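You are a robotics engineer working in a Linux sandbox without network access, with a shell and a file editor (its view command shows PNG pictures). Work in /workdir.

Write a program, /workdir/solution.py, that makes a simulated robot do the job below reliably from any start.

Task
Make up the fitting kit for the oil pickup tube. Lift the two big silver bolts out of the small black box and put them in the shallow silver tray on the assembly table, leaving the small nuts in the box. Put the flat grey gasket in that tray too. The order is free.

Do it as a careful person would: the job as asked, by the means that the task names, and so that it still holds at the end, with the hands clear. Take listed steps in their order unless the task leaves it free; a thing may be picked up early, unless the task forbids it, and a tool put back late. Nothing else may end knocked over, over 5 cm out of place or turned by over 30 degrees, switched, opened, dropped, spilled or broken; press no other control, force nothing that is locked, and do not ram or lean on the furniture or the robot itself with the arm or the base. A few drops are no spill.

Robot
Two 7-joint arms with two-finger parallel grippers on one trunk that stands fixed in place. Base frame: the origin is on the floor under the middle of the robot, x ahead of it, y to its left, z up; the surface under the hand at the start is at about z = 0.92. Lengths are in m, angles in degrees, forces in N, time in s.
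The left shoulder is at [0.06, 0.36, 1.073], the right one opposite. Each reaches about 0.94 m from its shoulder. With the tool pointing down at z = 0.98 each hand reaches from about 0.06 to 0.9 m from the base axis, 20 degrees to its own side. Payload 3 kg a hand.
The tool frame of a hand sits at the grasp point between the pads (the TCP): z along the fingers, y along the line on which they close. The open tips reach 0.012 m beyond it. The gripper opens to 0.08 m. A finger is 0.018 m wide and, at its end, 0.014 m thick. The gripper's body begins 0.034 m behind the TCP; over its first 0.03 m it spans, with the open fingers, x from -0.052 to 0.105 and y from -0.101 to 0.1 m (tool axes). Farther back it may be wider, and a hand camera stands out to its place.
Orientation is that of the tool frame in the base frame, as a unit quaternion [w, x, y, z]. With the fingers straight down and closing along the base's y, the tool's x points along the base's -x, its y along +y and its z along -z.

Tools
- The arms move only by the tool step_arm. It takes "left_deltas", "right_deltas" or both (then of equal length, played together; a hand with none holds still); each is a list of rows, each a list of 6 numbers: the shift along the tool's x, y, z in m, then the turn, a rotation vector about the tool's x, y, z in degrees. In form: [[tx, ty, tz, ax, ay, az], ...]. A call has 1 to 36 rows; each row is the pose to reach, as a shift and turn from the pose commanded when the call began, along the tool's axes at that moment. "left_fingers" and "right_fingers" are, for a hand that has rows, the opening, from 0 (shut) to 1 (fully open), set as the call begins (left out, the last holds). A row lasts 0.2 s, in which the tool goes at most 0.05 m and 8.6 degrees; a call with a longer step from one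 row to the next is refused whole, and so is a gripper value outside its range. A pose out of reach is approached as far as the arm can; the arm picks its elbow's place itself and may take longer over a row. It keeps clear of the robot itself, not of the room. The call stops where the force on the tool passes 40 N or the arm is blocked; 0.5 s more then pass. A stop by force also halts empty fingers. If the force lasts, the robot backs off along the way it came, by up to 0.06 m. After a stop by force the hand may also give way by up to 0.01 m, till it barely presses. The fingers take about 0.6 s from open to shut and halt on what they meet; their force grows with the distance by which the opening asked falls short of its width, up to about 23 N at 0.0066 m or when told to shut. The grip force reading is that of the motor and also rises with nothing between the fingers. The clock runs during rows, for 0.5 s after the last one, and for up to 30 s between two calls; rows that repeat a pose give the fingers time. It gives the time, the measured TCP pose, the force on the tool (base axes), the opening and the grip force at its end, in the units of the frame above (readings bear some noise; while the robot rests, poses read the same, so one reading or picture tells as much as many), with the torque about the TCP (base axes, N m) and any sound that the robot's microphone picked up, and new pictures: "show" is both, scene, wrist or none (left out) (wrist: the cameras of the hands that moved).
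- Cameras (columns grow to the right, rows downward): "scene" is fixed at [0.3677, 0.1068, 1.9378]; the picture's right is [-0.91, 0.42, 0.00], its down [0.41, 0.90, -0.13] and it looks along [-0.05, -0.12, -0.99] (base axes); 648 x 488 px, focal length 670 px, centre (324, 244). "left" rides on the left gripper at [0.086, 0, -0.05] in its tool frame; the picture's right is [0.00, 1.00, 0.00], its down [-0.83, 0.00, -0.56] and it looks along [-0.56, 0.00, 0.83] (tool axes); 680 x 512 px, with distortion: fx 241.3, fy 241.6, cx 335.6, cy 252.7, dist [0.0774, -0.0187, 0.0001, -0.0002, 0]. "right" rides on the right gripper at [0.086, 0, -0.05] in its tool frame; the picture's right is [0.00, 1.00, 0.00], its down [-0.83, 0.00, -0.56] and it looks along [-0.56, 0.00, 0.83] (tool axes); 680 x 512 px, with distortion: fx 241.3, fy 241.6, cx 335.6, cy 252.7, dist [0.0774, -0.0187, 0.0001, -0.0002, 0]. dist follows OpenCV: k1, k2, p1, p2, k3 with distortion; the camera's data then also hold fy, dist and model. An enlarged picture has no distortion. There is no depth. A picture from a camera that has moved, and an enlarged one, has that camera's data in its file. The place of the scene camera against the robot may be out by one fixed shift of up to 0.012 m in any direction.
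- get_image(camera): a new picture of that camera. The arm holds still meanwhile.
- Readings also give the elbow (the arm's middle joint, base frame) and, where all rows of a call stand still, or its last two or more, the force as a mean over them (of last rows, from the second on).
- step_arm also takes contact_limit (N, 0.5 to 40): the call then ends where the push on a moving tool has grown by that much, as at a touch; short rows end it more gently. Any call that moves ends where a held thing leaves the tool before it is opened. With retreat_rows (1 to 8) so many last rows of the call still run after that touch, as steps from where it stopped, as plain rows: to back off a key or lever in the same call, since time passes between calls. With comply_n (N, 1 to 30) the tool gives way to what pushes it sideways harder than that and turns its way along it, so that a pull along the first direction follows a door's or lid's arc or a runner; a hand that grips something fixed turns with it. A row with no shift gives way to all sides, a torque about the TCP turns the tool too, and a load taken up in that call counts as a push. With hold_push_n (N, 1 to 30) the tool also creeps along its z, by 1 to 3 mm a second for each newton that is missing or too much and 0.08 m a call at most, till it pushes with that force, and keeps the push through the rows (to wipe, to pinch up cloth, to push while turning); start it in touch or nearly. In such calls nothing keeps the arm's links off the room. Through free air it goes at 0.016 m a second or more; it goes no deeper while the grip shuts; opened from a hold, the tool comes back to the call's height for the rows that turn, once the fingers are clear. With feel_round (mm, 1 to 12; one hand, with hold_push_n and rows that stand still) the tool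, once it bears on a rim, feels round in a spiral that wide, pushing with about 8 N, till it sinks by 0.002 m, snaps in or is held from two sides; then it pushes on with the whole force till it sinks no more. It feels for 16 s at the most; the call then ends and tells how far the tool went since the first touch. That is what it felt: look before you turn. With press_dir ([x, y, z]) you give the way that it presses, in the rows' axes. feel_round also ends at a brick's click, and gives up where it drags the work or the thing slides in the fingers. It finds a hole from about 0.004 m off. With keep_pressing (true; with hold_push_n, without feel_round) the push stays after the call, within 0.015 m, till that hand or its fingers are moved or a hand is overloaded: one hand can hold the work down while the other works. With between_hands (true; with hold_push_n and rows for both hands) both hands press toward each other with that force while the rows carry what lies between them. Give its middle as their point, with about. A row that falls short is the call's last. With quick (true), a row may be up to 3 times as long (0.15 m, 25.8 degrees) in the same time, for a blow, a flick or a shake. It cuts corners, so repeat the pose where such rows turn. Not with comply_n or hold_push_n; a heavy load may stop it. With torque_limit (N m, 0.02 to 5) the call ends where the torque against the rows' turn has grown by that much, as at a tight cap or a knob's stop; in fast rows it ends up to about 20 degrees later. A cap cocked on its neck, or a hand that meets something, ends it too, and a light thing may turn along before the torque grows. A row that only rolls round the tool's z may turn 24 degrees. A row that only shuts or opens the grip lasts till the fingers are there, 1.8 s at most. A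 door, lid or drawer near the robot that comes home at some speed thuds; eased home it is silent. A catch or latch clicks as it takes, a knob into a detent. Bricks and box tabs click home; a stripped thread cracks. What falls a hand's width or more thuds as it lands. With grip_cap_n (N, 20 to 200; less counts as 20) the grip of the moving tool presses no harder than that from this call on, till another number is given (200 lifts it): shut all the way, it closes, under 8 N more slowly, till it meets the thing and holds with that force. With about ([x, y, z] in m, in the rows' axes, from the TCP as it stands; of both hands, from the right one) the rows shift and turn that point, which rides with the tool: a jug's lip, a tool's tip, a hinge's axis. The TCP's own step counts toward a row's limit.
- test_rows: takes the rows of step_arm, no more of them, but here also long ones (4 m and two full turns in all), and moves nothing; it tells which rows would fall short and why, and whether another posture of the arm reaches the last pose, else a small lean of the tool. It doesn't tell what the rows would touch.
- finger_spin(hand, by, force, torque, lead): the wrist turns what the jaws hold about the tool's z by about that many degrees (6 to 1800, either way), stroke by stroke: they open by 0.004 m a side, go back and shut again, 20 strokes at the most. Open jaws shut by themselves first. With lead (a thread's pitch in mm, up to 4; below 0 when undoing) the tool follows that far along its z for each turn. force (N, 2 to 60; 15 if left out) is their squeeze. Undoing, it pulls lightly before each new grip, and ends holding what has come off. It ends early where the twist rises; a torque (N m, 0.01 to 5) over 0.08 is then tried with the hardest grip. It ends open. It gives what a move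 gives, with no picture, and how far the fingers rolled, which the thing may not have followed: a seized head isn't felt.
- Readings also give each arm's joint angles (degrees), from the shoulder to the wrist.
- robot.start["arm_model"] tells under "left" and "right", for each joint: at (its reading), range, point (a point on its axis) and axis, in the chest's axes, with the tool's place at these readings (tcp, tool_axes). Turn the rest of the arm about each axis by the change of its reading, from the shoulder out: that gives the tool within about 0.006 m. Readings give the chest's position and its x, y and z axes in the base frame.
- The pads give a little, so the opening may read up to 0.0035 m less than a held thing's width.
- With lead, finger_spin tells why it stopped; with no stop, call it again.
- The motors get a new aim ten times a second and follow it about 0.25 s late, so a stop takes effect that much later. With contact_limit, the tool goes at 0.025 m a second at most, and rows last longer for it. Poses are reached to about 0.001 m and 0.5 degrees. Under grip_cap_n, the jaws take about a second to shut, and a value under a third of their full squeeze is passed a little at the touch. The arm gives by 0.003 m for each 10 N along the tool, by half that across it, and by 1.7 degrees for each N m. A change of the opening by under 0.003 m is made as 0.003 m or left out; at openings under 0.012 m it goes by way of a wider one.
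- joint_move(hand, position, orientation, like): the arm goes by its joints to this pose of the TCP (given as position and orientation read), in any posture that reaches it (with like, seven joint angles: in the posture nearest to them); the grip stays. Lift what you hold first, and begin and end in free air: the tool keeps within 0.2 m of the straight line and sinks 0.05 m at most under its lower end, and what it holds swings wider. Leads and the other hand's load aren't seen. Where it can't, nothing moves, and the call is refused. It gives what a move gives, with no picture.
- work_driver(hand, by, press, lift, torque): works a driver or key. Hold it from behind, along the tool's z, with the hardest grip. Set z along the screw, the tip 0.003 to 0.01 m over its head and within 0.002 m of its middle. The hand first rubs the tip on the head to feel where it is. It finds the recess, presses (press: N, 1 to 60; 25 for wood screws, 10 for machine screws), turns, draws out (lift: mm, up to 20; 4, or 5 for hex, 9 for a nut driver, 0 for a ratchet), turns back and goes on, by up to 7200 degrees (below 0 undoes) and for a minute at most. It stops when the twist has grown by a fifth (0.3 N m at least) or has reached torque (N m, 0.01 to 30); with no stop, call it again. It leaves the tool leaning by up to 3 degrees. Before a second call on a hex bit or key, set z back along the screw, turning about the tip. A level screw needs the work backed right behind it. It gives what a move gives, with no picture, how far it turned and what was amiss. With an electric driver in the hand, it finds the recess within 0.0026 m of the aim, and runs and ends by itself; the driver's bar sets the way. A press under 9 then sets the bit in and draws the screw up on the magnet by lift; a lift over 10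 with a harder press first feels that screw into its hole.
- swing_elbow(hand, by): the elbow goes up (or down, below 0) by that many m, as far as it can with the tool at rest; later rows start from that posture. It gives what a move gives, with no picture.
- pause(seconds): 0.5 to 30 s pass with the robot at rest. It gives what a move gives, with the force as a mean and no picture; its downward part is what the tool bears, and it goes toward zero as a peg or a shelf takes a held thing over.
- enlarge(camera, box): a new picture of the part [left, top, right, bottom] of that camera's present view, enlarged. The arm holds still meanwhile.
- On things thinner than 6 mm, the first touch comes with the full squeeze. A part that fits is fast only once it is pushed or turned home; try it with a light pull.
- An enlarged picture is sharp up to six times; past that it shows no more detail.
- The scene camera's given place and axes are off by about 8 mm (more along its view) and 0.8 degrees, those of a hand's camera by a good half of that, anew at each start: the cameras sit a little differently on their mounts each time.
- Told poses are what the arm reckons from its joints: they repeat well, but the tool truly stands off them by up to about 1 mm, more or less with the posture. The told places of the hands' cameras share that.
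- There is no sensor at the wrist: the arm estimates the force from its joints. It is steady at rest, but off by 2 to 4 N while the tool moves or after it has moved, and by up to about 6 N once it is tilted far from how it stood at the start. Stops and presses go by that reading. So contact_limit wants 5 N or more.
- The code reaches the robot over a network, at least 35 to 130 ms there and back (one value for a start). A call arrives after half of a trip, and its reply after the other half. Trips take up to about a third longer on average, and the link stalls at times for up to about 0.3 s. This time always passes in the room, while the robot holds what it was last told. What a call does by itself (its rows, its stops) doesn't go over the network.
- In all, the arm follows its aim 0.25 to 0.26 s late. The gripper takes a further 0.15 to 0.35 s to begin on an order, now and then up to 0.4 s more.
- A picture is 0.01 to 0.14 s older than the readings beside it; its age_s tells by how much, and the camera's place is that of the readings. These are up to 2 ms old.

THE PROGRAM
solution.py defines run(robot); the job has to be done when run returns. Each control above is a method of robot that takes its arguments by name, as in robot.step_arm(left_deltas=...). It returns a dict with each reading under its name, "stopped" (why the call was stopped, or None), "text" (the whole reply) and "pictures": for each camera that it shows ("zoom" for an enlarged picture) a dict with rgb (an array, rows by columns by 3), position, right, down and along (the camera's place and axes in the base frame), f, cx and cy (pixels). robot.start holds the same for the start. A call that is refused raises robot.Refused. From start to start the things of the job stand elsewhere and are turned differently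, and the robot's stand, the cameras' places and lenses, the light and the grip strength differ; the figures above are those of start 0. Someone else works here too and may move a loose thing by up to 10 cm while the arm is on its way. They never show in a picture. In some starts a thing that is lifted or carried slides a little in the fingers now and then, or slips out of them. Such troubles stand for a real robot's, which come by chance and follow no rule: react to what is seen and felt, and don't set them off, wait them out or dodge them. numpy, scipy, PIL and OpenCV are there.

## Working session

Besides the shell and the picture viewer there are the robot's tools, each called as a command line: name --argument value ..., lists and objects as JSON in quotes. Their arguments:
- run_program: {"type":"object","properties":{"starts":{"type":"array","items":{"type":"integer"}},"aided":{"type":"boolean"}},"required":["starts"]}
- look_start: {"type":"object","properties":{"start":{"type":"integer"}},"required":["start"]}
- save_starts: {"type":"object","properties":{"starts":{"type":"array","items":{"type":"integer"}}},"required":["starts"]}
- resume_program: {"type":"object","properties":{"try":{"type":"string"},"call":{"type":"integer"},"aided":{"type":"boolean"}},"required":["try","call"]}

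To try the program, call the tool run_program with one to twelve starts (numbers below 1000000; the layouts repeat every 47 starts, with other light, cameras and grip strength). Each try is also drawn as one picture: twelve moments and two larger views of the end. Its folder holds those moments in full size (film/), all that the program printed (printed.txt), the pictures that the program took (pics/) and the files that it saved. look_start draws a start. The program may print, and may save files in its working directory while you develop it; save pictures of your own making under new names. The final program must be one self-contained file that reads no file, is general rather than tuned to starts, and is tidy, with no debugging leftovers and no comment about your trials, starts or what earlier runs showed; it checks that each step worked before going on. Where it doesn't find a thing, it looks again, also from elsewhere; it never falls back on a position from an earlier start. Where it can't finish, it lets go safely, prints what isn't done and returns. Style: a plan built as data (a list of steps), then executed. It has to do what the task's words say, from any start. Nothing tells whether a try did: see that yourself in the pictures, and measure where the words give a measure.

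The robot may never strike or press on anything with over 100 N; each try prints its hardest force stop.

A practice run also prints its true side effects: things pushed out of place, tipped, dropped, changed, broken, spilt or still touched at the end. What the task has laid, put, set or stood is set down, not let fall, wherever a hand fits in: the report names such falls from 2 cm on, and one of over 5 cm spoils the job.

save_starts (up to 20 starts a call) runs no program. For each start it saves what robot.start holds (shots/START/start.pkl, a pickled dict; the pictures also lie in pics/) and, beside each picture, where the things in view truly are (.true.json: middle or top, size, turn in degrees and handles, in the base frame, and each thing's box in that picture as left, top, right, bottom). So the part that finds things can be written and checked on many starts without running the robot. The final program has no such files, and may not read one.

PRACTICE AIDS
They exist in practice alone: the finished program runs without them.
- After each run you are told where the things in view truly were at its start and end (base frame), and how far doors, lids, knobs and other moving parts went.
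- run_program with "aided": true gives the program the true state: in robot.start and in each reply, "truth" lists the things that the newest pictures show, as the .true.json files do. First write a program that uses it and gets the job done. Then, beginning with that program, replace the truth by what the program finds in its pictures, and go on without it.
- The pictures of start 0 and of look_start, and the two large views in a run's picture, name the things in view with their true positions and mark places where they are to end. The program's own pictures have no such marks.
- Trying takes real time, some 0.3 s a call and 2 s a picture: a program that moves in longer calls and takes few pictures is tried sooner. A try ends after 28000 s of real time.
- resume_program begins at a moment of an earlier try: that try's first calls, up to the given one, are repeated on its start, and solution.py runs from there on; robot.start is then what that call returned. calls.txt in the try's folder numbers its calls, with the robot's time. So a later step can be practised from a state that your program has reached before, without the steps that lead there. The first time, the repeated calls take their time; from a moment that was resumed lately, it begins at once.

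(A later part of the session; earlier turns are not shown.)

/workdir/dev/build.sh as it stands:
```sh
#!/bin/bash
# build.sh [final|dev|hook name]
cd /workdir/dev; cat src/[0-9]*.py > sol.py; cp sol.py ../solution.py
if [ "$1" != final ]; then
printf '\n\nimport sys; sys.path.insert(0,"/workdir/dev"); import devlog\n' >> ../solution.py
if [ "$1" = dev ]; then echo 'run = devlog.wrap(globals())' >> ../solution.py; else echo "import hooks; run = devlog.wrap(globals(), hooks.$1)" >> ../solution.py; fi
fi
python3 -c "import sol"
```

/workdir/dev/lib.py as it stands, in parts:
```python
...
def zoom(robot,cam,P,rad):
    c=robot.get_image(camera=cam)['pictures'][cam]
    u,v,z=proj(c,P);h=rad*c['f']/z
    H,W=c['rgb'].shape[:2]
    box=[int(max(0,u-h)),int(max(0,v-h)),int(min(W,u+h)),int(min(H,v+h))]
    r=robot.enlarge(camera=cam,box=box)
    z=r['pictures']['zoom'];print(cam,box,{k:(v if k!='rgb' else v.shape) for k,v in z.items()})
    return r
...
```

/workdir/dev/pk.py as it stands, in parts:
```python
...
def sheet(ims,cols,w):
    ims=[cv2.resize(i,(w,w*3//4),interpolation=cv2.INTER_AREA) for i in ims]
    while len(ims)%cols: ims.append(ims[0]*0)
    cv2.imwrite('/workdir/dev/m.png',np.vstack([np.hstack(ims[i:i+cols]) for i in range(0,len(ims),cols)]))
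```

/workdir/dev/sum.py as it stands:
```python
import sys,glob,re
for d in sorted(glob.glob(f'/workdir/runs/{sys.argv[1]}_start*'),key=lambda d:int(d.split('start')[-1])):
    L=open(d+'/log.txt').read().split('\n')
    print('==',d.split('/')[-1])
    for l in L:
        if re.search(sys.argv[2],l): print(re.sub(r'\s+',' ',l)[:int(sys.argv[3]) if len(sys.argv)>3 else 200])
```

```bash
cd /workdir; cat runs/018_start27/log.txt | sed 's/  */ /g' | cut -c1-220
```

```text
1 PIC 0 right B[0.365,-0.02,0.947]/-90/0 B[0.415,-0.08,0.947]/-90/0 G[0.627,-0.25,0.921]/-94/0 T[0.462,-0.225,0.935]/134/0 X[0.39,-0.05,0.947]/-90/0
 > camera_mount pic0 [0.5213,-0.4238,1.2158]/180/180:0.00 = [0.0015,0.0002,0.0043]/0/0:0.64 (4.2s)
2 PIC 1 left B[0.365,-0.02,0.947]/-90/0 B[0.415,-0.08,0.947]/-90/0 G[0.627,-0.25,0.921]/-94/0 T[0.462,-0.225,0.935]/134/0 X[0.39,-0.05,0.947]/-90/0
 > camera_mount pic1 [0.5471,0.0639,1.2569]/180/180:0.00 = [-0.0019,-0.0004,0.0058]/-1/0:0.62 (4.1s)
3 10.2 r 5 [0.3799, -0.4999, 1.2198] j7 -17.9 F [-0.7, 1.0, -0.2] w 0.08 0.0 
4 13.2 l 12 [0.38, 0.5003, 1.2205] j7 -8.8 F [0.3, -0.6, 0.7] w 0.08 0.0 
5 PIC 2 scene B[0.365,-0.02,0.947]/-90/0 B[0.415,-0.08,0.947]/-90/0 G[0.627,-0.25,0.921]/-94/0 T[0.462,-0.225,0.935]/134/0
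 > candidates box [pic2] [0.55 0. 0.92] [0.35 0.42] = [[0.3865,-0.0475,0.92]/89/0:0.51 [0.4435,-0.208,0.92]/133/0:0.30 [0.323,-0.22,0.92]/89/0:0.28] (0.9s)
 > candidates tray [pic2] [0.55 0. 0.92] [0.35 0.42] = [[0.452,-0.2225,0.92]/133/0:0.44 [0.712,-0.2375,0.92]/0/0:0.22] (0.9s)
 > candidates gasket [pic2] [0.55 0. 0.92] [0.35 0.42] = [[0.6225,-0.2523,0.92]/86/0:0.79 [0.8282,-0.2726,0.92]/85/0:0.40 [0.8468,-0.3342,0.92]/85/0:0.37] (0.7s)
6 18.8 r 8 [0.4375, -0.2295, 1.0899] j7 -5.3 F [-0.2, 1.3, 0.6] w 0.08 0.0 
7 PIC 3 right B[0.365,-0.02,0.947]/-90/0 B[0.415,-0.08,0.947]/-90/0 G[0.627,-0.25,0.921]/-94/0 T[0.462,-0.225,0.935]/134/0 X[0.39,-0.05,0.947]/-90/0
 > candidates tray [pic3] [ 0.452 -0.2225 0.92 ] 0.080 = [[0.461,-0.226,0.92]/133/0:0.50 [0.516,-0.1565,0.92]/147/0:0.16] (0.6s)
 > inspect tray [ 0.452 -0.2225 0.92 ] = [[0.461,-0.226,0.92]/133/0:0.50] (11.6s)
8 21.1 r 5 [0.3806, -0.0531, 1.0907] j7 -7.0 F [2.1, 0.1, 0.6] w 0.08 0.1 
9 PIC 4 right B[0.365,-0.02,0.947]/-90/0 B[0.415,-0.08,0.947]/-90/0 G[0.627,-0.25,0.921]/-94/0 T[0.462,-0.225,0.935]/134/0 X[0.39,-0.05,0.947]/-90/0
 > candidates box [pic4] [ 0.3865 -0.0475 0.92 ] 0.080 = [[0.3885,-0.0515,0.92]/89/0:0.47 [0.3225,-0.0505,0.92]/89/0:0.13 [0.3635,-0.1055,0.92]/132/0:0.10] (0.5s)
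 > inspect box [ 0.3865 -0.0475 0.92 ] = [[0.3885,-0.0515,0.92]/89/0:0.47] (6.1s)
10 24.8 r 9 [0.6463, -0.2827, 1.085] j7 -3.1 F [0.3, 0.0, 1.1] w 0.08 0.0 
11 PIC 5 right B[0.365,-0.02,0.947]/-90/0 B[0.415,-0.08,0.947]/-90/0 G[0.627,-0.25,0.921]/-94/0 T[0.462,-0.225,0.935]/134/0
12 26.7 r 2 [0.6342, -0.2153, 1.0863] j7 4.2 F [-0.4, 0.6, -0.6] w 0.08 0.1 
13 PIC 6 right B[0.365,-0.02,0.947]/-90/0 B[0.415,-0.08,0.947]/-90/0 G[0.627,-0.25,0.921]/-94/0 T[0.462,-0.225,0.935]/134/0 X[0.39,-0.05,0.947]/-90/0
 > candidates gasket [pic5 pic6] [ 0.6225 -0.2523 0.92 ] 0.080 = [[0.6249,-0.251,0.92]/86/0:0.65 [0.5427,-0.2082,0.92]/136/0:0.17 [0.5605,-0.2786,0.92]/-0/0:0.15] (0.7s)
 > inspect gasket [ 0.6225 -0.2523 0.92 ] = [[0.6249,-0.251,0.92]/86/0:0.65] (15.3s)
14 29.1 r 5 [0.5102, -0.2062, 1.1987] j7 13.6 F [1.8, 0.5, 0.8] w 0.08 0.1 
15 PIC 7 right B[0.365,-0.02,0.947]/-90/0 B[0.415,-0.08,0.947]/-90/0 G[0.627,-0.25,0.921]/-94/0 T[0.462,-0.225,0.935]/134/0 X[0.39,-0.05,0.947]/-90/0
16 30.5 r 3 [0.5051, -0.1069, 1.2008] j7 24.5 F [1.0, 0.0, 0.1] w 0.08 0.1 
17 PIC 8 right B[0.365,-0.02,0.947]/-90/0 B[0.415,-0.08,0.947]/-90/0 G[0.627,-0.25,0.921]/-94/0 T[0.462,-0.225,0.935]/134/0 X[0.39,-0.05,0.947]/-90/0
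 > table_edge [pic7 pic8] [ 0.6249 -0.251 0.92 ] = [0.5849,-0.2924,0.92]/-1/0:0.61 (2.0s)
 > slide_route [0.6249,-0.251,0.92]/86/0:0.65 = 7 to [0.6245,-0.2898,0.9200]/89 (0.1s)
 > sliding_stance [right left] = r [0.6249,-0.2510,0.9337]/-4 (7, '[0.6245,-0.2898,0.9337]/-1') open 0.030 merit 7.2965 (0.0s)
18 35.5 r 7 [0.6242, -0.2497, 1.0307] j7 15.8 F [1.3, 0.0, 1.3] w 0.08 0.1 
19 38.7 r 6 [0.6241, -0.2498, 1.0307] j7 15.8 F [1.4, 0.0, 1.4] w 0.0302 0.1 
20 40.1 r 3 [0.6248, -0.2506, 0.9951] j7 16.6 F [0.5, 0.5, 0.5] w 0.0302 0.1 
21 PIC 9 right B[0.365,-0.02,0.947]/-90/0 B[0.415,-0.08,0.947]/-90/0 G[0.627,-0.25,0.921]/-94/0 T[0.462,-0.225,0.935]/134/0 X[0.39,-0.05,0.947]/-90/0
 > confirm gasket pic9 = True [0.6253,-0.251,0.92]/86/0:0.77 (0.2s)
22 45.0 r 20 c [0.6261, -0.2507, 0.9332] j7 17.5 F [0.7, 1.4, 1.3] w 0.0302 0.0 row 20 (right hand): the force on the tool changed by as mu
23 46.6 r 5 [0.6263, -0.2506, 0.9328] j7 17.8 F [-1.6, 1.2, 15.8] w 0.0302 0.6 
24 49.1 r 9 [0.6253, -0.2868, 0.9328] j7 9.6 F [1.0, 6.2, 14.7] w 0.0302 0.1 
 > overhang_stance right [0.6245,-0.2871,0.92]/90/0:0.77 [0.6249,-0.2919,0.92]/-1/0:0.71 = r [0.6244,-0.3119,0.9215]/-90 open 0.050 merit 0.0050 (0.0s)
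25 51.8 r 7 [0.6246, -0.2887, 1.0219] j7 8.7 F [1.0, 0.6, 0.0] w 0.0302 0.0 
26 55.0 r 13 [0.6252, -0.312, 1.0295] j7 95.6 F [-0.5, -0.5, 0.5] w 0.0302 0.1 
27 57.2 r 6 [0.625, -0.3119, 1.0295] j7 95.4 F [-0.3, -0.4, 0.4] w 0.0502 0.1 
28 58.4 r 3 [0.6241, -0.3115, 0.9952] j7 95.2 F [0.7, -0.6, -0.5] w 0.0502 0.0 
29 PIC 10 right B[0.365,-0.02,0.947]/-90/0 B[0.415,-0.08,0.947]/-90/0 G[0.626,-0.287,0.921]/-90/1 T[0.462,-0.225,0.935]/134/0 X[0.39,-0.05,0.947]/-90/0
 > confirm gasket pic10 = True [0.6262,-0.2878,0.92]/90/0:0.52 (0.2s)
30 62.6 r 16 c [0.6265, -0.3133, 0.9214] j7 95.0 F [0.2, 1.1, 0.6] w 0.0502 0.2 
31 65.3 r 10 c [0.6262, -0.305, 0.9218] j7 96.2 F [0.7, 0.2, 0.0] w 0.0503 0.7 row 10 (right hand): the force on the tool changed by as mu
32 66.1 r 1 [0.6252, -0.3053, 0.9216] j7 96.1 F [-0.1, 1.1, 0.6] w 0.0502 0.1 
33 68.7 r 6 [0.6254, -0.3054, 0.9219] j7 96.1 F [0.0, 1.2, 0.7] w 0.0367 18.5 
 > leaving_stance right = r [0.4778,-0.2449,0.9362]/-77 open 0.045 merit 0.0093 (0.4s)
34 71.8 r 10 [0.461, -0.2268, 0.97] j7 92.7 F [-0.5, 0.9, -0.1] w 0.0367 18.9 
35 PIC 11 right B[0.365,-0.02,0.947]/-90/0 B[0.415,-0.08,0.947]/-90/0 G[0.457,-0.209,0.969]/-76/1 T[0.462,-0.225,0.935]/134/0 X[0.39,-0.05,0.947]/-90/0
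 > confirm tray pic11 = True [0.462,-0.226,0.92]/133/0:0.34 (0.5s)
 > leaving_stance right = r [0.4787,-0.2450,0.9362]/-77 open 0.045 merit 0.0094 (0.3s)
36 74.0 r 3 [0.4794, -0.2452, 0.9703] j7 90.9 F [1.7, -0.3, 0.2] w 0.0367 18.9 
37 77.4 r 14 c [0.4786, -0.2448, 0.9358] j7 91.3 F [0.8, 0.3, 1.3] w 0.0367 18.6 row 14 (right hand): the force on the tool changed by as mu
38 79.4 r 6 [0.4786, -0.2448, 0.9358] j7 91.3 F [0.9, 0.3, 1.3] w 0.0447 0.1 
39 81.4 r 7 [0.4779, -0.2447, 1.0298] j7 90.2 F [1.1, 0.5, 0.9] w 0.0447 0.0 
40 84.8 r 14 [0.4906, -0.2543, 1.0862] j7 -3.3 F [0.5, 0.7, 1.2] w 0.0447 0.0 
41 PIC 12 right B[0.365,-0.02,0.947]/-90/0 B[0.415,-0.08,0.947]/-90/0 G[0.472,-0.228,0.925]/-76/0 T[0.459,-0.226,0.935]/134/0 X[0.39,-0.05,0.947]/-90/0
42 86.0 r 2 [0.4678, -0.1861, 1.0868] j7 4.7 F [2.3, 0.5, 2.4] w 0.0447 0.1 
43 PIC 13 right B[0.365,-0.02,0.947]/-90/0 B[0.415,-0.08,0.947]/-90/0 G[0.472,-0.228,0.925]/-76/0 T[0.459,-0.226,0.935]/134/0 X[0.39,-0.05,0.947]/-90/0
 > candidates gasket [pic12 pic13] [ 0.462 -0.226 0.92 ] 0.080 = [[0.4697,-0.2288,0.924]/104/0:0.64 [0.5008,-0.2242,0.924]/105/0:0.24 [0.4736,-0.2599,0.924]/90/0:0.15] (0.4s)
 > inspect gasket [ 0.4746 -0.2277 0.9339] = [[0.4697,-0.2288,0.924]/104/0:0.64] (17.4s)
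44 87.5 r 2 [0.4458, -0.232, 1.0905] j7 0.2 F [0.5, 1.7, 1.0] w 0.0447 0.0 
45 PIC 14 right B[0.365,-0.02,0.947]/-90/0 B[0.415,-0.08,0.947]/-90/0 G[0.472,-0.228,0.925]/-76/0 T[0.459,-0.226,0.935]/134/0 X[0.39,-0.05,0.947]/-90/0
 > candidates tray [pic14] [ 0.462 -0.226 0.92 ] 0.080 = [[0.4575,-0.227,0.92]/133/0:0.50 [0.512,-0.1585,0.92]/148/0:0.17 [0.3855,-0.211,0.92]/89/0:0.14 [0.517,-0.237,0.92]/-0/0:0.10] (0.5s)
 > inspect tray [ 0.462 -0.226 0.92 ] = [[0.4575,-0.227,0.92]/133/0:0.50] (5.1s)
46 90.5 r 5 [0.3827, -0.058, 1.0895] j7 -2.8 F [1.7, 1.5, 0.5] w 0.0447 0.1 
47 PIC 15 right B[0.365,-0.02,0.947]/-90/0 B[0.415,-0.08,0.947]/-90/0 G[0.472,-0.228,0.925]/-76/0 T[0.459,-0.226,0.935]/134/0 X[0.39,-0.05,0.947]/-90/0
 > candidates box [pic15] [ 0.3885 -0.0515 0.92 ] 0.080 = [[0.3885,-0.0515,0.92]/89/0:0.46 [0.324,-0.0505,0.92]/89/0:0.12] (0.3s)
 > inspect box [ 0.3885 -0.0515 0.92 ] = [[0.3885,-0.0515,0.92]/89/0:0.46] (7.1s)
48 92.6 r 2 [0.438, -0.0514, 1.0639] j7 -5.4 F [1.5, -0.2, 0.5] w 0.0447 0.0 
49 PIC 16 right B[0.365,-0.02,0.947]/-90/0 B[0.415,-0.08,0.947]/-90/0 G[0.472,-0.228,0.925]/-76/0 T[0.459,-0.226,0.935]/134/0 X[0.39,-0.05,0.947]/-90/0
50 93.8 r 2 [0.3906, -0.0026, 1.0641] j7 2.2 F [0.2, 0.0, 2.2] w 0.0447 0.1 
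51 PIC 17 right B[0.365,-0.02,0.947]/-90/0 B[0.415,-0.08,0.947]/-90/0 G[0.472,-0.228,0.925]/-76/0 T[0.459,-0.226,0.935]/134/0 X[0.39,-0.05,0.947]/-90/0
 > candidates first bolt [pic16 pic17] [ 0.3885 -0.0515 0.92 ] 0.080 = [[0.4131,-0.0815,0.948]/-3/0:0.47 [0.3643,-0.0207,0.948]/-22/0:0.46 [0.3481,-0.0811,0.948]/-8/0:0.18 [0.4197,-0.0203,0.948]/-2/0:0.16] (1.2s)
 > inspect first bolt [ 0.3885 -0.0515 0.92 ] = [[0.4131,-0.0815,0.948]/-3/0:0.47 [0.3643,-0.0207,0.948]/-22/0:0.46] (10.2s)
 > bolt_stance right = r [0.4131,-0.0815,0.9645]/40 open 0.026 merit 0.0053 (0.0s)
52 96.3 r 3 [0.4135, -0.0804, 1.0296] j7 -4.3 F [1.2, 1.1, 0.8] w 0.0447 0.1 
53 98.7 r 6 [0.4126, -0.0809, 1.0296] j7 -4.2 F [0.0, 1.0, 1.6] w 0.0263 0.1 
54 99.9 r 3 [0.4131, -0.0817, 0.9956] j7 -2.9 F [-2.2, 0.2, 0.9] w 0.0263 0.2 
55 PIC 18 right B[0.365,-0.02,0.947]/-90/0 B[0.415,-0.08,0.947]/-90/0 G[0.472,-0.228,0.925]/-76/0 T[0.459,-0.226,0.935]/134/0 X[0.39,-0.05,0.947]/-90/0
 > confirm first bolt pic18 = True [0.4135,-0.0813,0.948]/-6/0:0.63 (0.1s)
56 102.2 r 7 c [0.4141, -0.0806, 0.9647] j7 -3.6 F [-1.2, 2.1, 1.9] w 0.0263 0.1 
57 104.6 r 6 [0.4141, -0.0806, 0.9648] j7 -3.6 F [-1.3, 2.2, 1.9] w 0.0113 19.6 
 > leaving_stance right = r [0.4203,-0.2211,0.9648]/28 open 0.019 merit 0.0101 (0.2s)
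58 107.4 r 10 [0.4572, -0.2272, 0.9986] j7 -8.8 F [0.2, 0.0, 0.3] w 0.0113 19.9 
59 PIC 19 right B[0.365,-0.02,0.947]/-90/0 B[0.458,-0.227,0.981]/-102/0 G[0.472,-0.228,0.925]/-76/0 T[0.459,-0.226,0.935]/134/0 X[0.39,-0.05,0.947]/-90/0
 > confirm tray pic19 = True [0.458,-0.227,0.92]/133/0:0.40 (0.3s)
 > leaving_stance right = r [0.4208,-0.2209,0.9648]/28 open 0.019 merit 0.0102 (0.2s)
60 109.4 r 4 [0.421, -0.2216, 0.9989] j7 -6.0 F [0.1, 1.0, 1.7] w 0.0113 19.7 
61 112.8 r 14 c [0.4208, -0.2206, 0.9646] j7 -6.0 F [0.4, 0.9, 1.9] w 0.0113 19.6 row 14 (right hand): the force on the tool changed by as mu
62 115.0 r 6 [0.4208, -0.2206, 0.9646] j7 -6.0 F [0.6, 1.2, 1.2] w 0.0192 0.0 
63 116.6 r 5 [0.4207, -0.2204, 1.0301] j7 -6.0 F [-0.3, -0.5, -0.8] w 0.0192 0.0 
64 117.8 r 3 [0.5042, -0.2487, 1.0641] j7 -4.2 F [-0.6, -0.8, 0.1] w 0.0192 0.1 
65 PIC 20 right B[0.365,-0.02,0.947]/-90/0 B[0.421,-0.22,0.947]/-102/0 G[0.472,-0.228,0.925]/-76/0 T[0.459,-0.226,0.935]/134/0 X[0.39,-0.05,0.947]/-90/0
66 118.9 r 2 [0.4804, -0.1822, 1.0628] j7 4.6 F [-0.6, 1.0, 1.3] w 0.0192 0.1 
67 PIC 21 right B[0.365,-0.02,0.947]/-90/0 B[0.421,-0.22,0.947]/-102/0 G[0.472,-0.228,0.925]/-76/0 T[0.459,-0.226,0.935]/134/0 X[0.39,-0.05,0.947]/-90/0
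 > candidates first bolt [pic20 pic21] [ 0.458 -0.227 0.92 ] 0.080 = [[0.4202,-0.2204,0.948]/-46/0:0.42 [0.4742,-0.162,0.9295]/-41/99:0.16 [0.5094,-0.1996,0.9295]/128/99:0.16 [0.4856,-0.1788,0.9295]/-41/99:0.14] (1.4s)
 > candidates first bolt [pic20 pic21] [ 0.458 -0.227 0.92 ] 0.080 = [[0.4202,-0.2204,0.948]/-46/0:0.42 [0.4484,-0.149,0.9436]/-63/60:0.21 [0.485,-0.3014,0.9382]/-140/82:0.21 [0.3824,-0.1968,0.9414]/36/51:0.20] (8.0s)
 > inspect first bolt [ 0.4201 -0.221 0.9478] = [[0.4202,-0.2204,0.948]/-46/0:0.42] (22.7s)
68 129.4 r 2 [0.4412, -0.2323, 1.0908] j7 0.5 F [-0.7, 1.3, 1.1] w 0.0192 0.0 
69 PIC 22 right B[0.365,-0.02,0.947]/-90/0 B[0.421,-0.22,0.947]/-102/0 G[0.472,-0.228,0.925]/-76/0 T[0.459,-0.226,0.935]/134/0 X[0.39,-0.05,0.947]/-90/0
 > candidates tray [pic22] [ 0.458 -0.227 0.92 ] 0.080 = [[0.4575,-0.227,0.92]/133/0:0.50 [0.5135,-0.16,0.92]/148/0:0.16 [0.5165,-0.2365,0.92]/-1/0:0.09] (0.4s)
 > inspect tray [ 0.458 -0.227 0.92 ] = [[0.4575,-0.227,0.92]/133/0:0.50] (19.1s)
70 132.3 r 5 [0.3834, -0.0586, 1.0901] j7 -3.1 F [-0.2, 0.4, 1.3] w 0.0192 0.0 
71 PIC 23 right B[0.365,-0.02,0.947]/-90/0 B[0.421,-0.22,0.947]/-102/0 G[0.472,-0.228,0.925]/-76/0 T[0.459,-0.226,0.935]/134/0 X[0.39,-0.05,0.947]/-90/0
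 > candidates box [pic23] [ 0.3885 -0.0515 0.92 ] 0.080 = [[0.389,-0.0515,0.92]/89/0:0.46 [0.365,-0.11,0.92]/41/0:0.11 [0.324,-0.0525,0.92]/89/0:0.11] (0.3s)
 > inspect box [ 0.3885 -0.0515 0.92 ] = [[0.389,-0.0515,0.92]/89/0:0.46] (7.1s)
72 134.5 r 2 [0.439, -0.0515, 1.0641] j7 -5.1 F [-0.6, 1.4, 1.4] w 0.0192 0.0 
73 PIC 24 right B[0.365,-0.02,0.947]/-90/0 B[0.421,-0.22,0.947]/-102/0 G[0.472,-0.228,0.925]/-76/0 T[0.459,-0.226,0.935]/134/0 X[0.39,-0.05,0.947]/-90/0
74 136.4 r 2 [0.3911, -0.0017, 1.064] j7 1.5 F [0.2, 1.7, 0.8] w 0.0192 0.1 
75 PIC 25 right B[0.365,-0.02,0.947]/-90/0 B[0.421,-0.22,0.947]/-102/0 G[0.472,-0.228,0.925]/-76/0 T[0.459,-0.226,0.935]/134/0 X[0.39,-0.05,0.947]/-90/0
 > candidates second bolt [pic24 pic25] [ 0.389 -0.0515 0.92 ] 0.080 = [[0.3642,-0.0211,0.948]/-4/0:0.51 [0.357,-0.0887,0.948]/-1/0:0.20 [0.4598,0.0001,0.9295]/84/99:0.19 [0.4444,-0.0447,0.9335]/93/99:0.15] (1.1s)
 > inspect second bolt [ 0.3643 -0.0207 0.948 ] = [[0.3642,-0.0211,0.948]/-4/0:0.51] (13.8s)
 > bolt_stance right = r [0.3642,-0.0211,0.9645]/135 open 0.026 merit 0.0052 (0.0s)
76 141.0 r 14 [0.3646, -0.0208, 1.0299] j7 -88.6 F [-0.1, 0.6, 0.8] w 0.0192 0.0 
77 143.2 r 6 [0.3645, -0.0209, 1.03] j7 -88.5 F [-0.3, 0.5, 0.8] w 0.0263 0.2 
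78 144.4 r 3 [0.364, -0.0213, 0.9948] j7 -87.7 F [0.5, 0.0, 1.7] w 0.0263 0.1 
79 PIC 26 right B[0.365,-0.02,0.947]/-90/0 B[0.421,-0.22,0.947]/-102/0 G[0.472,-0.228,0.925]/-76/0 T[0.459,-0.226,0.935]/134/0 X[0.39,-0.05,0.947]/-90/0
 > confirm second bolt pic26 = True [0.3652,-0.0225,0.948]/-0/0:0.61 (0.1s)
80 146.6 r 7 c [0.3651, -0.0226, 0.9647] j7 -87.6 F [-0.8, 0.1, 0.2] w 0.0263 0.0 
81 149.1 r 6 [0.3652, -0.0225, 0.9647] j7 -87.7 F [-0.5, 0.1, 0.2] w 0.0113 19.3 
 > leaving_stance right = r [0.4292,-0.1851,0.9647]/103 open 0.019 merit 0.0065 (0.2s)
82 152.1 r 11 [0.4582, -0.2268, 1.0227] j7 -82.2 F [0.5, 0.1, 0.2] w 0.0113 19.5 
83 PIC 27 right B[0.421,-0.22,0.947]/-102/0 B[0.458,-0.225,1.005]/-122/0 G[0.472,-0.228,0.925]/-76/0 T[0.459,-0.226,0.935]/134/0 X[0.39,-0.05,0.947]/-90/0
 > confirm tray pic27 = True [0.458,-0.2275,0.92]/133/0:0.41 (0.3s)
 > leaving_stance right = r [0.4299,-0.1854,0.9647]/103 open 0.019 merit 0.0065 (0.2s)
84 154.5 r 6 [0.4301, -0.1857, 0.9991] j7 -76.0 F [1.3, -0.2, 0.8] w 0.0113 19.4 
85 157.7 r 14 c [0.4294, -0.1854, 0.9646] j7 -76.1 F [0.1, 0.3, 2.7] w 0.0113 19.8 row 13 (right hand): the force on the tool changed by as mu
86 159.9 r 6 [0.4294, -0.1854, 0.9646] j7 -76.1 F [-0.1, 0.3, 2.3] w 0.0192 0.0 
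87 161.5 r 5 [0.4296, -0.1855, 1.03] j7 -76.0 F [0.2, 0.0, 1.7] w 0.0192 0.0 
88 164.6 r 13 [0.5025, -0.2499, 1.0643] j7 -4.8 F [0.6, 0.9, 0.2] w 0.0192 0.1 
89 PIC 28 right B[0.421,-0.22,0.947]/-102/0 B[0.429,-0.183,0.947]/-123/0 G[0.472,-0.228,0.925]/-76/0 T[0.459,-0.226,0.935]/134/0 X[0.39,-0.05,0.947]/-90/0
90 165.9 r 2 [0.481, -0.1817, 1.0639] j7 2.9 F [0.3, 0.8, 1.0] w 0.0192 0.0 
91 PIC 29 right B[0.421,-0.22,0.947]/-102/0 B[0.429,-0.183,0.947]/-123/0 G[0.472,-0.228,0.925]/-76/0 T[0.459,-0.226,0.935]/134/0 X[0.39,-0.05,0.947]/-90/0
 > candidates second bolt [pic28 pic29] [ 0.458 -0.2275 0.92 ] 0.080 = [[0.4284,-0.1835,0.948]/-12/0:0.47 [0.4462,-0.1761,0.9335]/124/99:0.20 [0.5072,-0.1975,0.9295]/128/99:0.19 [0.491,-0.1851,0.9295]/-42/99:0.15] (1.3s)
 > inspect second bolt [ 0.4293 -0.1854 0.9479] = [[0.4284,-0.1835,0.948]/-12/0:0.47] (17.8s)
92 168.3 r 2 [0.442, -0.233, 1.0902] j7 -1.1 F [1.1, -0.2, 0.1] w 0.0192 0.0 
93 PIC 30 right B[0.421,-0.22,0.947]/-102/0 B[0.429,-0.183,0.947]/-123/0 G[0.472,-0.228,0.925]/-76/0 T[0.459,-0.226,0.935]/134/0 X[0.39,-0.05,0.947]/-90/0
 > candidates tray [pic30] [ 0.458 -0.2275 0.92 ] 0.080 = [[0.4575,-0.227,0.92]/133/0:0.49 [0.5145,-0.158,0.92]/148/0:0.14 [0.518,-0.237,0.92]/0/0:0.10] (0.4s)
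 > inspect tray [ 0.458 -0.2275 0.92 ] = [[0.4575,-0.227,0.92]/133/0:0.49] (5.8s)
94 169.8 r 2 [0.4942, -0.2147, 1.0592] j7 -1.0 F [-0.3, 0.7, 1.3] w 0.0192 0.0 
95 PIC 31 right B[0.421,-0.22,0.947]/-102/0 B[0.429,-0.183,0.947]/-123/0 G[0.472,-0.228,0.925]/-76/0 T[0.459,-0.226,0.935]/134/0 X[0.39,-0.05,0.947]/-90/0
 > confirm gasket pic31 = True [0.47,-0.2285,0.924]/103/0:0.77 (0.1s)
 > confirm first bolt pic31 = True [0.42,-0.22,0.948]/-7/0:0.49 (0.1s)
 > confirm second bolt pic31 = True [0.4282,-0.1837,0.948]/-61/0:0.48 (0.1s)
96 172.7 r 9 [0.3778, -0.4998, 1.2204] j7 -12.9 F [-0.9, 0.7, 0.4] w 0.0192 0.2 
```

View /workdir/runs/018_start27/film.png

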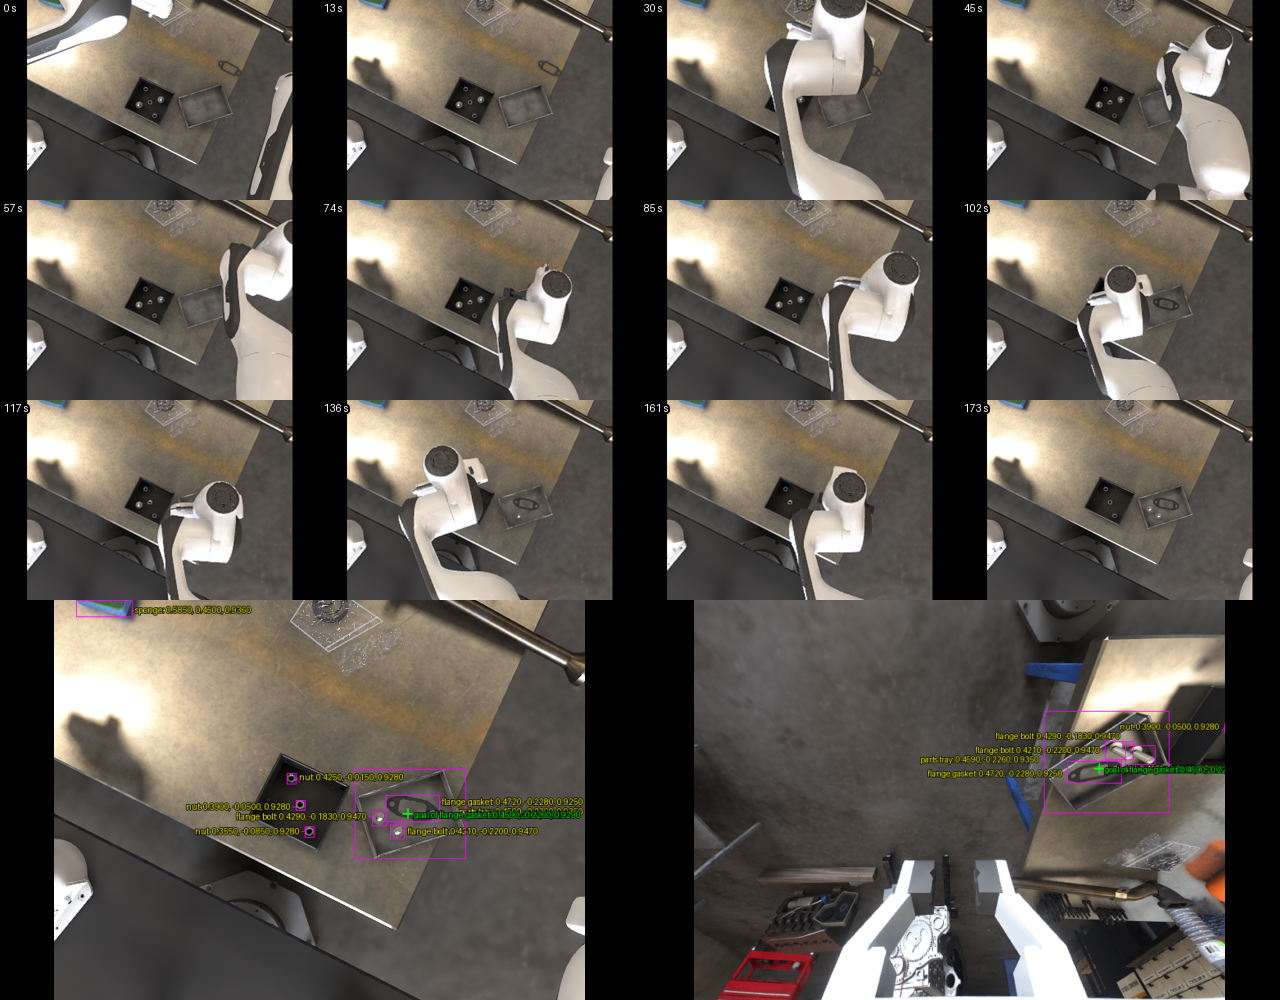

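```bash
cd /workdir; python3 dev/sum.py 018 'PRINT|stance|route|confirm|mount|table_edge' 170 | sed -n '/start28/,$p'; dev/build.sh final
```

```text
== 018_start28
 > camera_mount pic0 [0.4971,-0.1843,1.2255]/180/180:0.00 = [-0.0041,-0.0011,-0.0017]/-1/1:0.65 (4.8s)
 > camera_mount pic1 [0.6193,0.2916,1.2199]/180/180:0.00 = [-0.0003,-0.0037,0.0025]/-0/0:0.63 (4.2s)
 > table_edge [pic7 pic8] [ 0.6946 -0.2023 0.92 ] = [0.6546,-0.2419,0.92]/0/0:0.86 (2.9s)
 > slide_route [0.6946,-0.2023,0.92]/1/0:0.78 = 28 to [0.5198,-0.2396,0.9200]/-90 (0.1s)
 > sliding_stance [right left] = r [0.6946,-0.2023,0.9337]/91 (24, '[0.5371,-0.2137,0.9337]/24') open 0.030 merit 24.2579 (0.0s)
 > confirm gasket pic9 = True [0.6963,-0.2019,0.92]/1/0:0.81 (0.3s)
 > slide_route [0.5373,-0.2119,0.92]/-66/0:0.81 = 5 to [0.5165,-0.2397,0.9200]/-90 (0.1s)
 > sliding_stance [right left] = r [0.5373,-0.2119,0.9337]/24 (5, '[0.5165,-0.2397,0.9337]/0') open 0.030 merit 5.3000 (0.0s)
 > confirm gasket pic10 = True [0.5356,-0.2133,0.92]/-65/0:0.72 (0.2s)
 > overhang_stance left [0.5175,-0.2376,0.92]/-90/0:0.72 [0.5357,-0.2424,0.92]/0/0:0.54 = l [0.5175,-0.2624,0.9215]/-90 open 0.050 merit 0.0050 (0.0s)
 > confirm gasket pic11 = True [0.5161,-0.2379,0.92]/-90/0:0.65 (0.2s)
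 > leaving_stance left = l [0.6053,0.1869,0.9362]/-106 open 0.045 merit 0.0107 (0.2s)
 > confirm tray pic12 = True [0.6075,0.192,0.92]/44/0:0.45 (0.3s)
 > leaving_stance left = l [0.6043,0.1879,0.9362]/-106 open 0.045 merit 0.0109 (0.2s)
 > bolt_stance left = l [0.4642,-0.0303,0.9645]/-45 open 0.026 merit 0.0059 (0.0s)
 > confirm first bolt pic19 = True [0.4646,-0.0307,0.948]/1/0:0.66 (0.2s)
 > leaving_stance left = l [0.6522,0.2023,0.9641]/-46 open 0.019 merit 0.0107 (0.2s)
 > confirm tray pic20 = True [0.606,0.191,0.92]/44/0:0.40 (0.4s)
 > leaving_stance left = l [0.6512,0.2018,0.9641]/-46 open 0.019 merit 0.0103 (0.2s)
 > bolt_stance left = l [0.4143,0.0293,0.9645]/-45 open 0.026 merit 0.0059 (0.0s)
 > confirm second bolt pic27 = True [0.4147,0.0291,0.948]/-14/0:0.63 (0.1s)
 > leaving_stance left = l [0.5603,0.1796,0.9644]/-46 open 0.019 merit 0.0097 (0.2s)
 > confirm tray pic28 = True [0.6055,0.191,0.92]/44/0:0.39 (0.3s)
 > leaving_stance left = l [0.5598,0.1808,0.9644]/-46 open 0.019 merit 0.0099 (0.2s)
 > confirm gasket pic32 = True [0.6089,0.2035,0.924]/73/0:0.81 (0.1s)
 > confirm first bolt pic32 = True [0.6518,0.2012,0.948]/-13/0:0.51 (0.1s)
 > confirm second bolt pic32 = True [0.5601,0.1806,0.948]/14/0:0.47 (0.2s)
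```

run_program --starts '[5,25]'

```text
start 5: the program ran to its end; ended at 179 s after 104 calls; force stops 0; side effects: none; picture: runs/019_start5/film.png
truly, at the start (base frame, m): flange bolt middle [0.365, 0.02, 0.947], turned -90.0 degrees; parts tray middle [0.544, -0.063, 0.935], turned -6.0 degrees; flange bolt middle [0.315, 0.08, 0.947], turned -90.0 degrees; flange gasket middle [0.678, -0.12, 0.921], turned 123.0 degrees; nut middle [0.305, 0.015, 0.928], turned -90.0 degrees; nut middle [0.375, 0.085, 0.928], turned -90.0 degrees; nut middle [0.34, 0.05, 0.928], turned -90.0 degrees; seal bag middle [0.681, 0.144, 0.923], turned -90.0 degrees; empty plastic bag middle [0.656, 0.062, 0.925], its own corners [[0.611, 0.108, 0.938], [0.587, 0.08, 0.923], [0.696, 0.006, 0.92], [0.725, 0.044, 0.922]], 71% lying open; oil pickup tube middle [0.795, -0.023, 0.938], turned -90.0 degrees; lid middle [0.935, 0.343, 1.118], turned -115.0 degrees; parts tray middle [0.34, 0.05, 0.947], turned -90.0 degrees; dead blow mallet middle [0.734, 0.483, 0.951], turned -89.0 degrees; water bottle middle [0.935, 0.343, 1.021], turned -115.0 degrees; flange bolt middle [0.914, 0.051, 0.938], turned -52.0 degrees; flange bolt middle [0.913, 0.036, 0.938], turned -48.0 degrees
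truly, at the end (base frame, m): flange bolt middle [0.52, -0.087, 0.947], turned -72.0 degrees; parts tray middle [0.543, -0.065, 0.935], turned -7.0 degrees; flange bolt middle [0.494, -0.059, 0.947], turned -67.0 degrees; flange gasket middle [0.555, -0.055, 0.925], turned 144.0 degrees; nut middle [0.305, 0.015, 0.928], turned -90.0 degrees; nut middle [0.375, 0.085, 0.928], turned -90.0 degrees; nut middle [0.34, 0.05, 0.928], turned -90.0 degrees; sponge middle [0.535, 0.55, 0.936]; piston middle [0.62, 0.67, 0.972], turned -70.0 degrees

start 25: the program ran to its end; ended at 159 s after 99 calls; force stops 0; side effects: none; picture: runs/019_start25/film.png
truly, at the start (base frame, m): flange bolt middle [0.415, -0.03, 0.947], turned -90.0 degrees; parts tray middle [0.603, -0.155, 0.935], turned -42.0 degrees; flange bolt middle [0.365, 0.03, 0.947], turned -90.0 degrees; flange gasket middle [0.741, -0.206, 0.921], turned -96.0 degrees; nut middle [0.355, -0.035, 0.928], turned -90.0 degrees; nut middle [0.425, 0.035, 0.928], turned -90.0 degrees; nut middle [0.39, 0.0, 0.928], turned -90.0 degrees; seal bag middle [0.731, 0.094, 0.923], turned -90.0 degrees; empty plastic bag middle [0.706, 0.012, 0.925], its own corners [[0.661, 0.058, 0.938], [0.637, 0.03, 0.923], [0.746, -0.044, 0.92], [0.775, -0.006, 0.922]], 71% lying open; dead blow mallet middle [0.784, 0.433, 0.951], turned -89.0 degrees; lid middle [0.985, 0.293, 1.118], turned -115.0 degrees; parts tray middle [0.39, 0.0, 0.947], turned -90.0 degrees; sponge middle [0.585, 0.5, 0.936]
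truly, at the end (base frame, m): flange bolt middle [0.589, -0.187, 0.947], turned -93.0 degrees; parts tray middle [0.574, -0.162, 0.935], turned -43.0 degrees; flange bolt middle [0.547, -0.159, 0.947], turned -87.0 degrees; flange gasket middle [0.58, -0.126, 0.925], turned -44.0 degrees; nut middle [0.355, -0.035, 0.928], turned -90.0 degrees; nut middle [0.425, 0.035, 0.928], turned -90.0 degrees; nut middle [0.39, 0.0, 0.928], turned -90.0 degrees; sponge middle [0.585, 0.5, 0.936]; piston middle [0.67, 0.62, 0.972], turned -70.0 degrees
put the gasket in the tray: the gasket slipped out of the fingers
```

```bash
cd /workdir; ls runs/019_start25 runs/019_start25/pics | head -80; cut -c1-200 runs/019_start25/calls.txt | sed -n 25,60p
```

```text
runs/019_start25:
calls.txt
film
film.png
pics
printed.txt
solution.py

runs/019_start25/pics:
000_left.json
000_left.png
000_right.json
000_right.png
000_scene.json
000_scene.png
001_zoom.json
001_zoom.png
002_zoom.json
002_zoom.png
006_scene.json
006_scene.png
009_zoom.json
009_zoom.png
011_zoom.json
011_zoom.png
014_zoom.json
014_zoom.png
016_zoom.json
016_zoom.png
018_zoom.json
018_zoom.png
021_zoom.json
021_zoom.png
026_zoom.json
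026_zoom.png
037_zoom.json
037_zoom.png
045_zoom.json
045_zoom.png
051_zoom.json
051_zoom.png
054_zoom.json
054_zoom.png
056_zoom.json
056_zoom.png
058_zoom.json
058_zoom.png
061_zoom.json
061_zoom.png
063_zoom.json
063_zoom.png
065_zoom.json
065_zoom.png
067_zoom.json
067_zoom.png
072_zoom.json
072_zoom.png
078_zoom.json
078_zoom.png
085_zoom.json
085_zoom.png
087_zoom.json
087_zoom.png
090_zoom.json
090_zoom.png
092_zoom.json
092_zoom.png
094_zoom.json
094_zoom.png
097_zoom.json
097_zoom.png
101_zoom.json
101_zoom.png
106_zoom.json
106_zoom.png
114_zoom.json
114_zoom.png
116_zoom.json
116_zoom.png
118_zoom.json
25 47.4 s step_arm
26 50.6 s step_arm
27 52.8 s step_arm
28 53.9 s step_arm
29 54.0 s enlarge
30 58.0 s step_arm
31 60.3 s step_arm
32 61.1 s step_arm
33 63.3 s step_arm
34 66.1 s step_arm
35 66.2 s enlarge
36 67.9 s step_arm
37 69.7 s step_arm
38 71.9 s step_arm
39 74.3 s step_arm
40 74.4 s enlarge
41 76.7 s step_arm
42 76.8 s enlarge
43 80.2 s step_arm
44 80.2 s enlarge
45 81.2 s step_arm
46 81.3 s enlarge
47 83.4 s step_arm
48 83.5 s enlarge
49 85.7 s step_arm
50 85.8 s enlarge
51 87.1 s step_arm
52 87.2 s enlarge
53 88.2 s step_arm
54 88.3 s enlarge
55 90.8 s step_arm
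56 92.8 s step_arm
57 94.0 s step_arm
58 94.0 s enlarge
59 96.2 s step_arm
60 98.3 s step_arm
```

View /workdir/runs/019_start25/film.png

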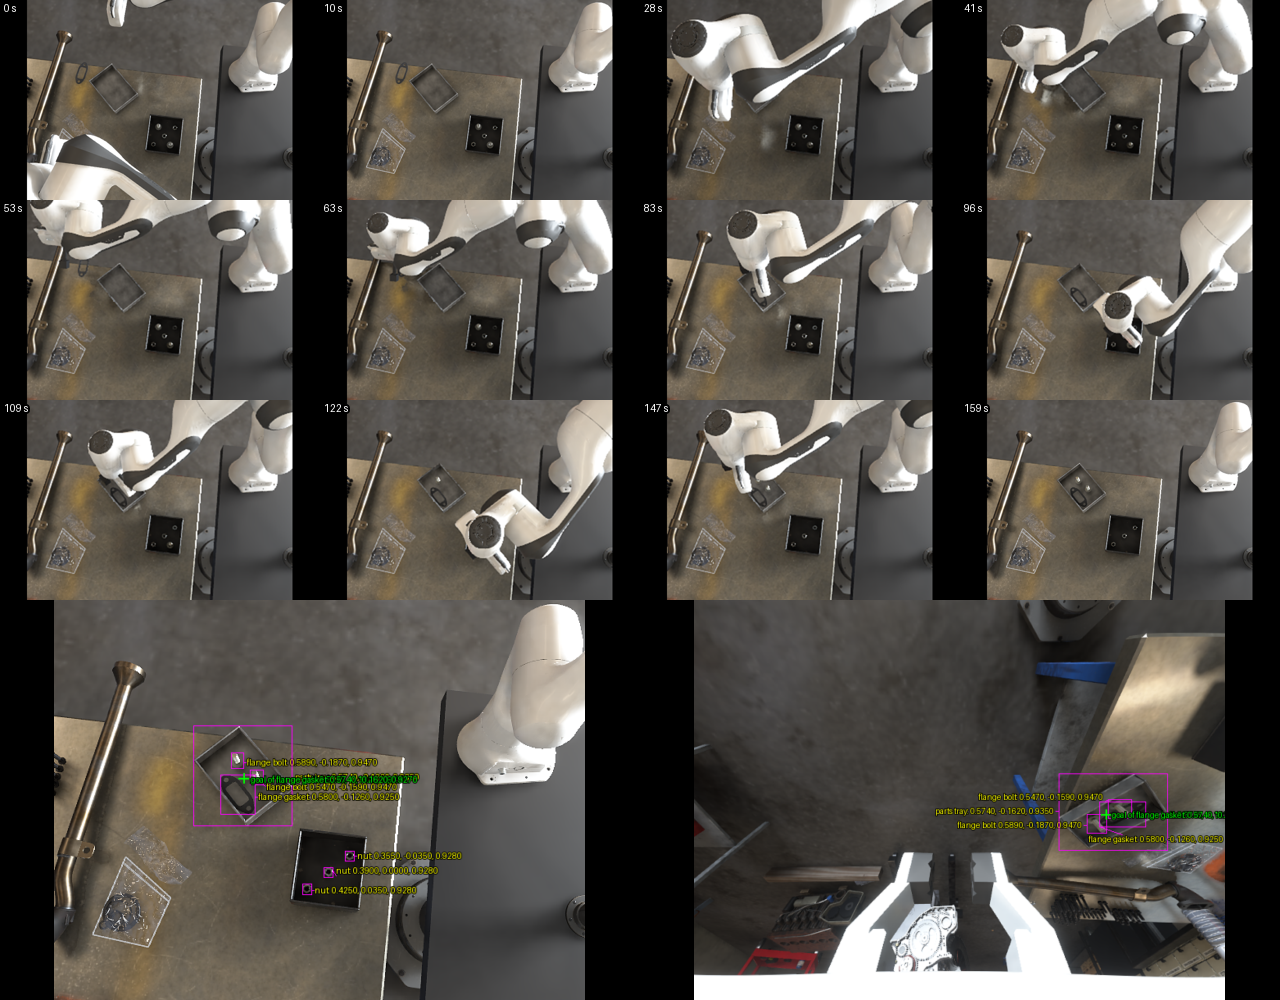

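```bash
cd /workdir/dev; cat > t3.py <<'EOF'
import json,glob,sys,cv2,numpy as np
from pk import *
d='/workdir/runs/'+sys.argv[1]
ims=[]
for f in sorted(glob.glob(d+'/pics/*zoom.png'))[int(sys.argv[2]):int(sys.argv[3])]:
    im=cv2.imread(f);im=cv2.resize(im,(680,512));cv2.putText(im,f[-12:-9],(5,30),0,1,(0,255,255),2);ims.append(im)
sheet(ims,4,400)
EOF
python3 t3.py 019_start25 2 14; cat ../runs/019_start25/pics/009_zoom.json | head -c 900; sed -n 1,25p ../runs/019_start25/calls.txt | tr '\n' ';'
```

```text
{"position": [0.5038, -0.2005, 1.1416], "right": [-0.3371, 0.9415, -0.0019], "down": [0.7814, 0.2809, 0.5573], "along": [0.5252, 0.1864, -0.8303], "f": 388.0, "cx": 335.5, "cy": 383.7, "age_s": 0.044}1 0.1 s enlarge;2 3.0 s enlarge;3 7.7 s step_arm;4 10.3 s step_arm;5 10.5 s get_image;6 15.7 s step_arm;7 15.9 s enlarge;8 18.3 s step_arm;9 18.4 s enlarge;10 22.4 s step_arm;11 22.5 s enlarge;12 24.3 s step_arm;13 24.4 s enlarge;14 27.0 s step_arm;15 27.1 s enlarge;16 28.5 s step_arm;17 28.6 s enlarge;18 32.7 s step_arm;19 34.9 s step_arm;20 36.1 s step_arm;21 36.2 s enlarge;22 40.9 s step_arm;23 42.5 s step_arm;24 44.6 s step_arm;25 47.4 s step_arm;
```

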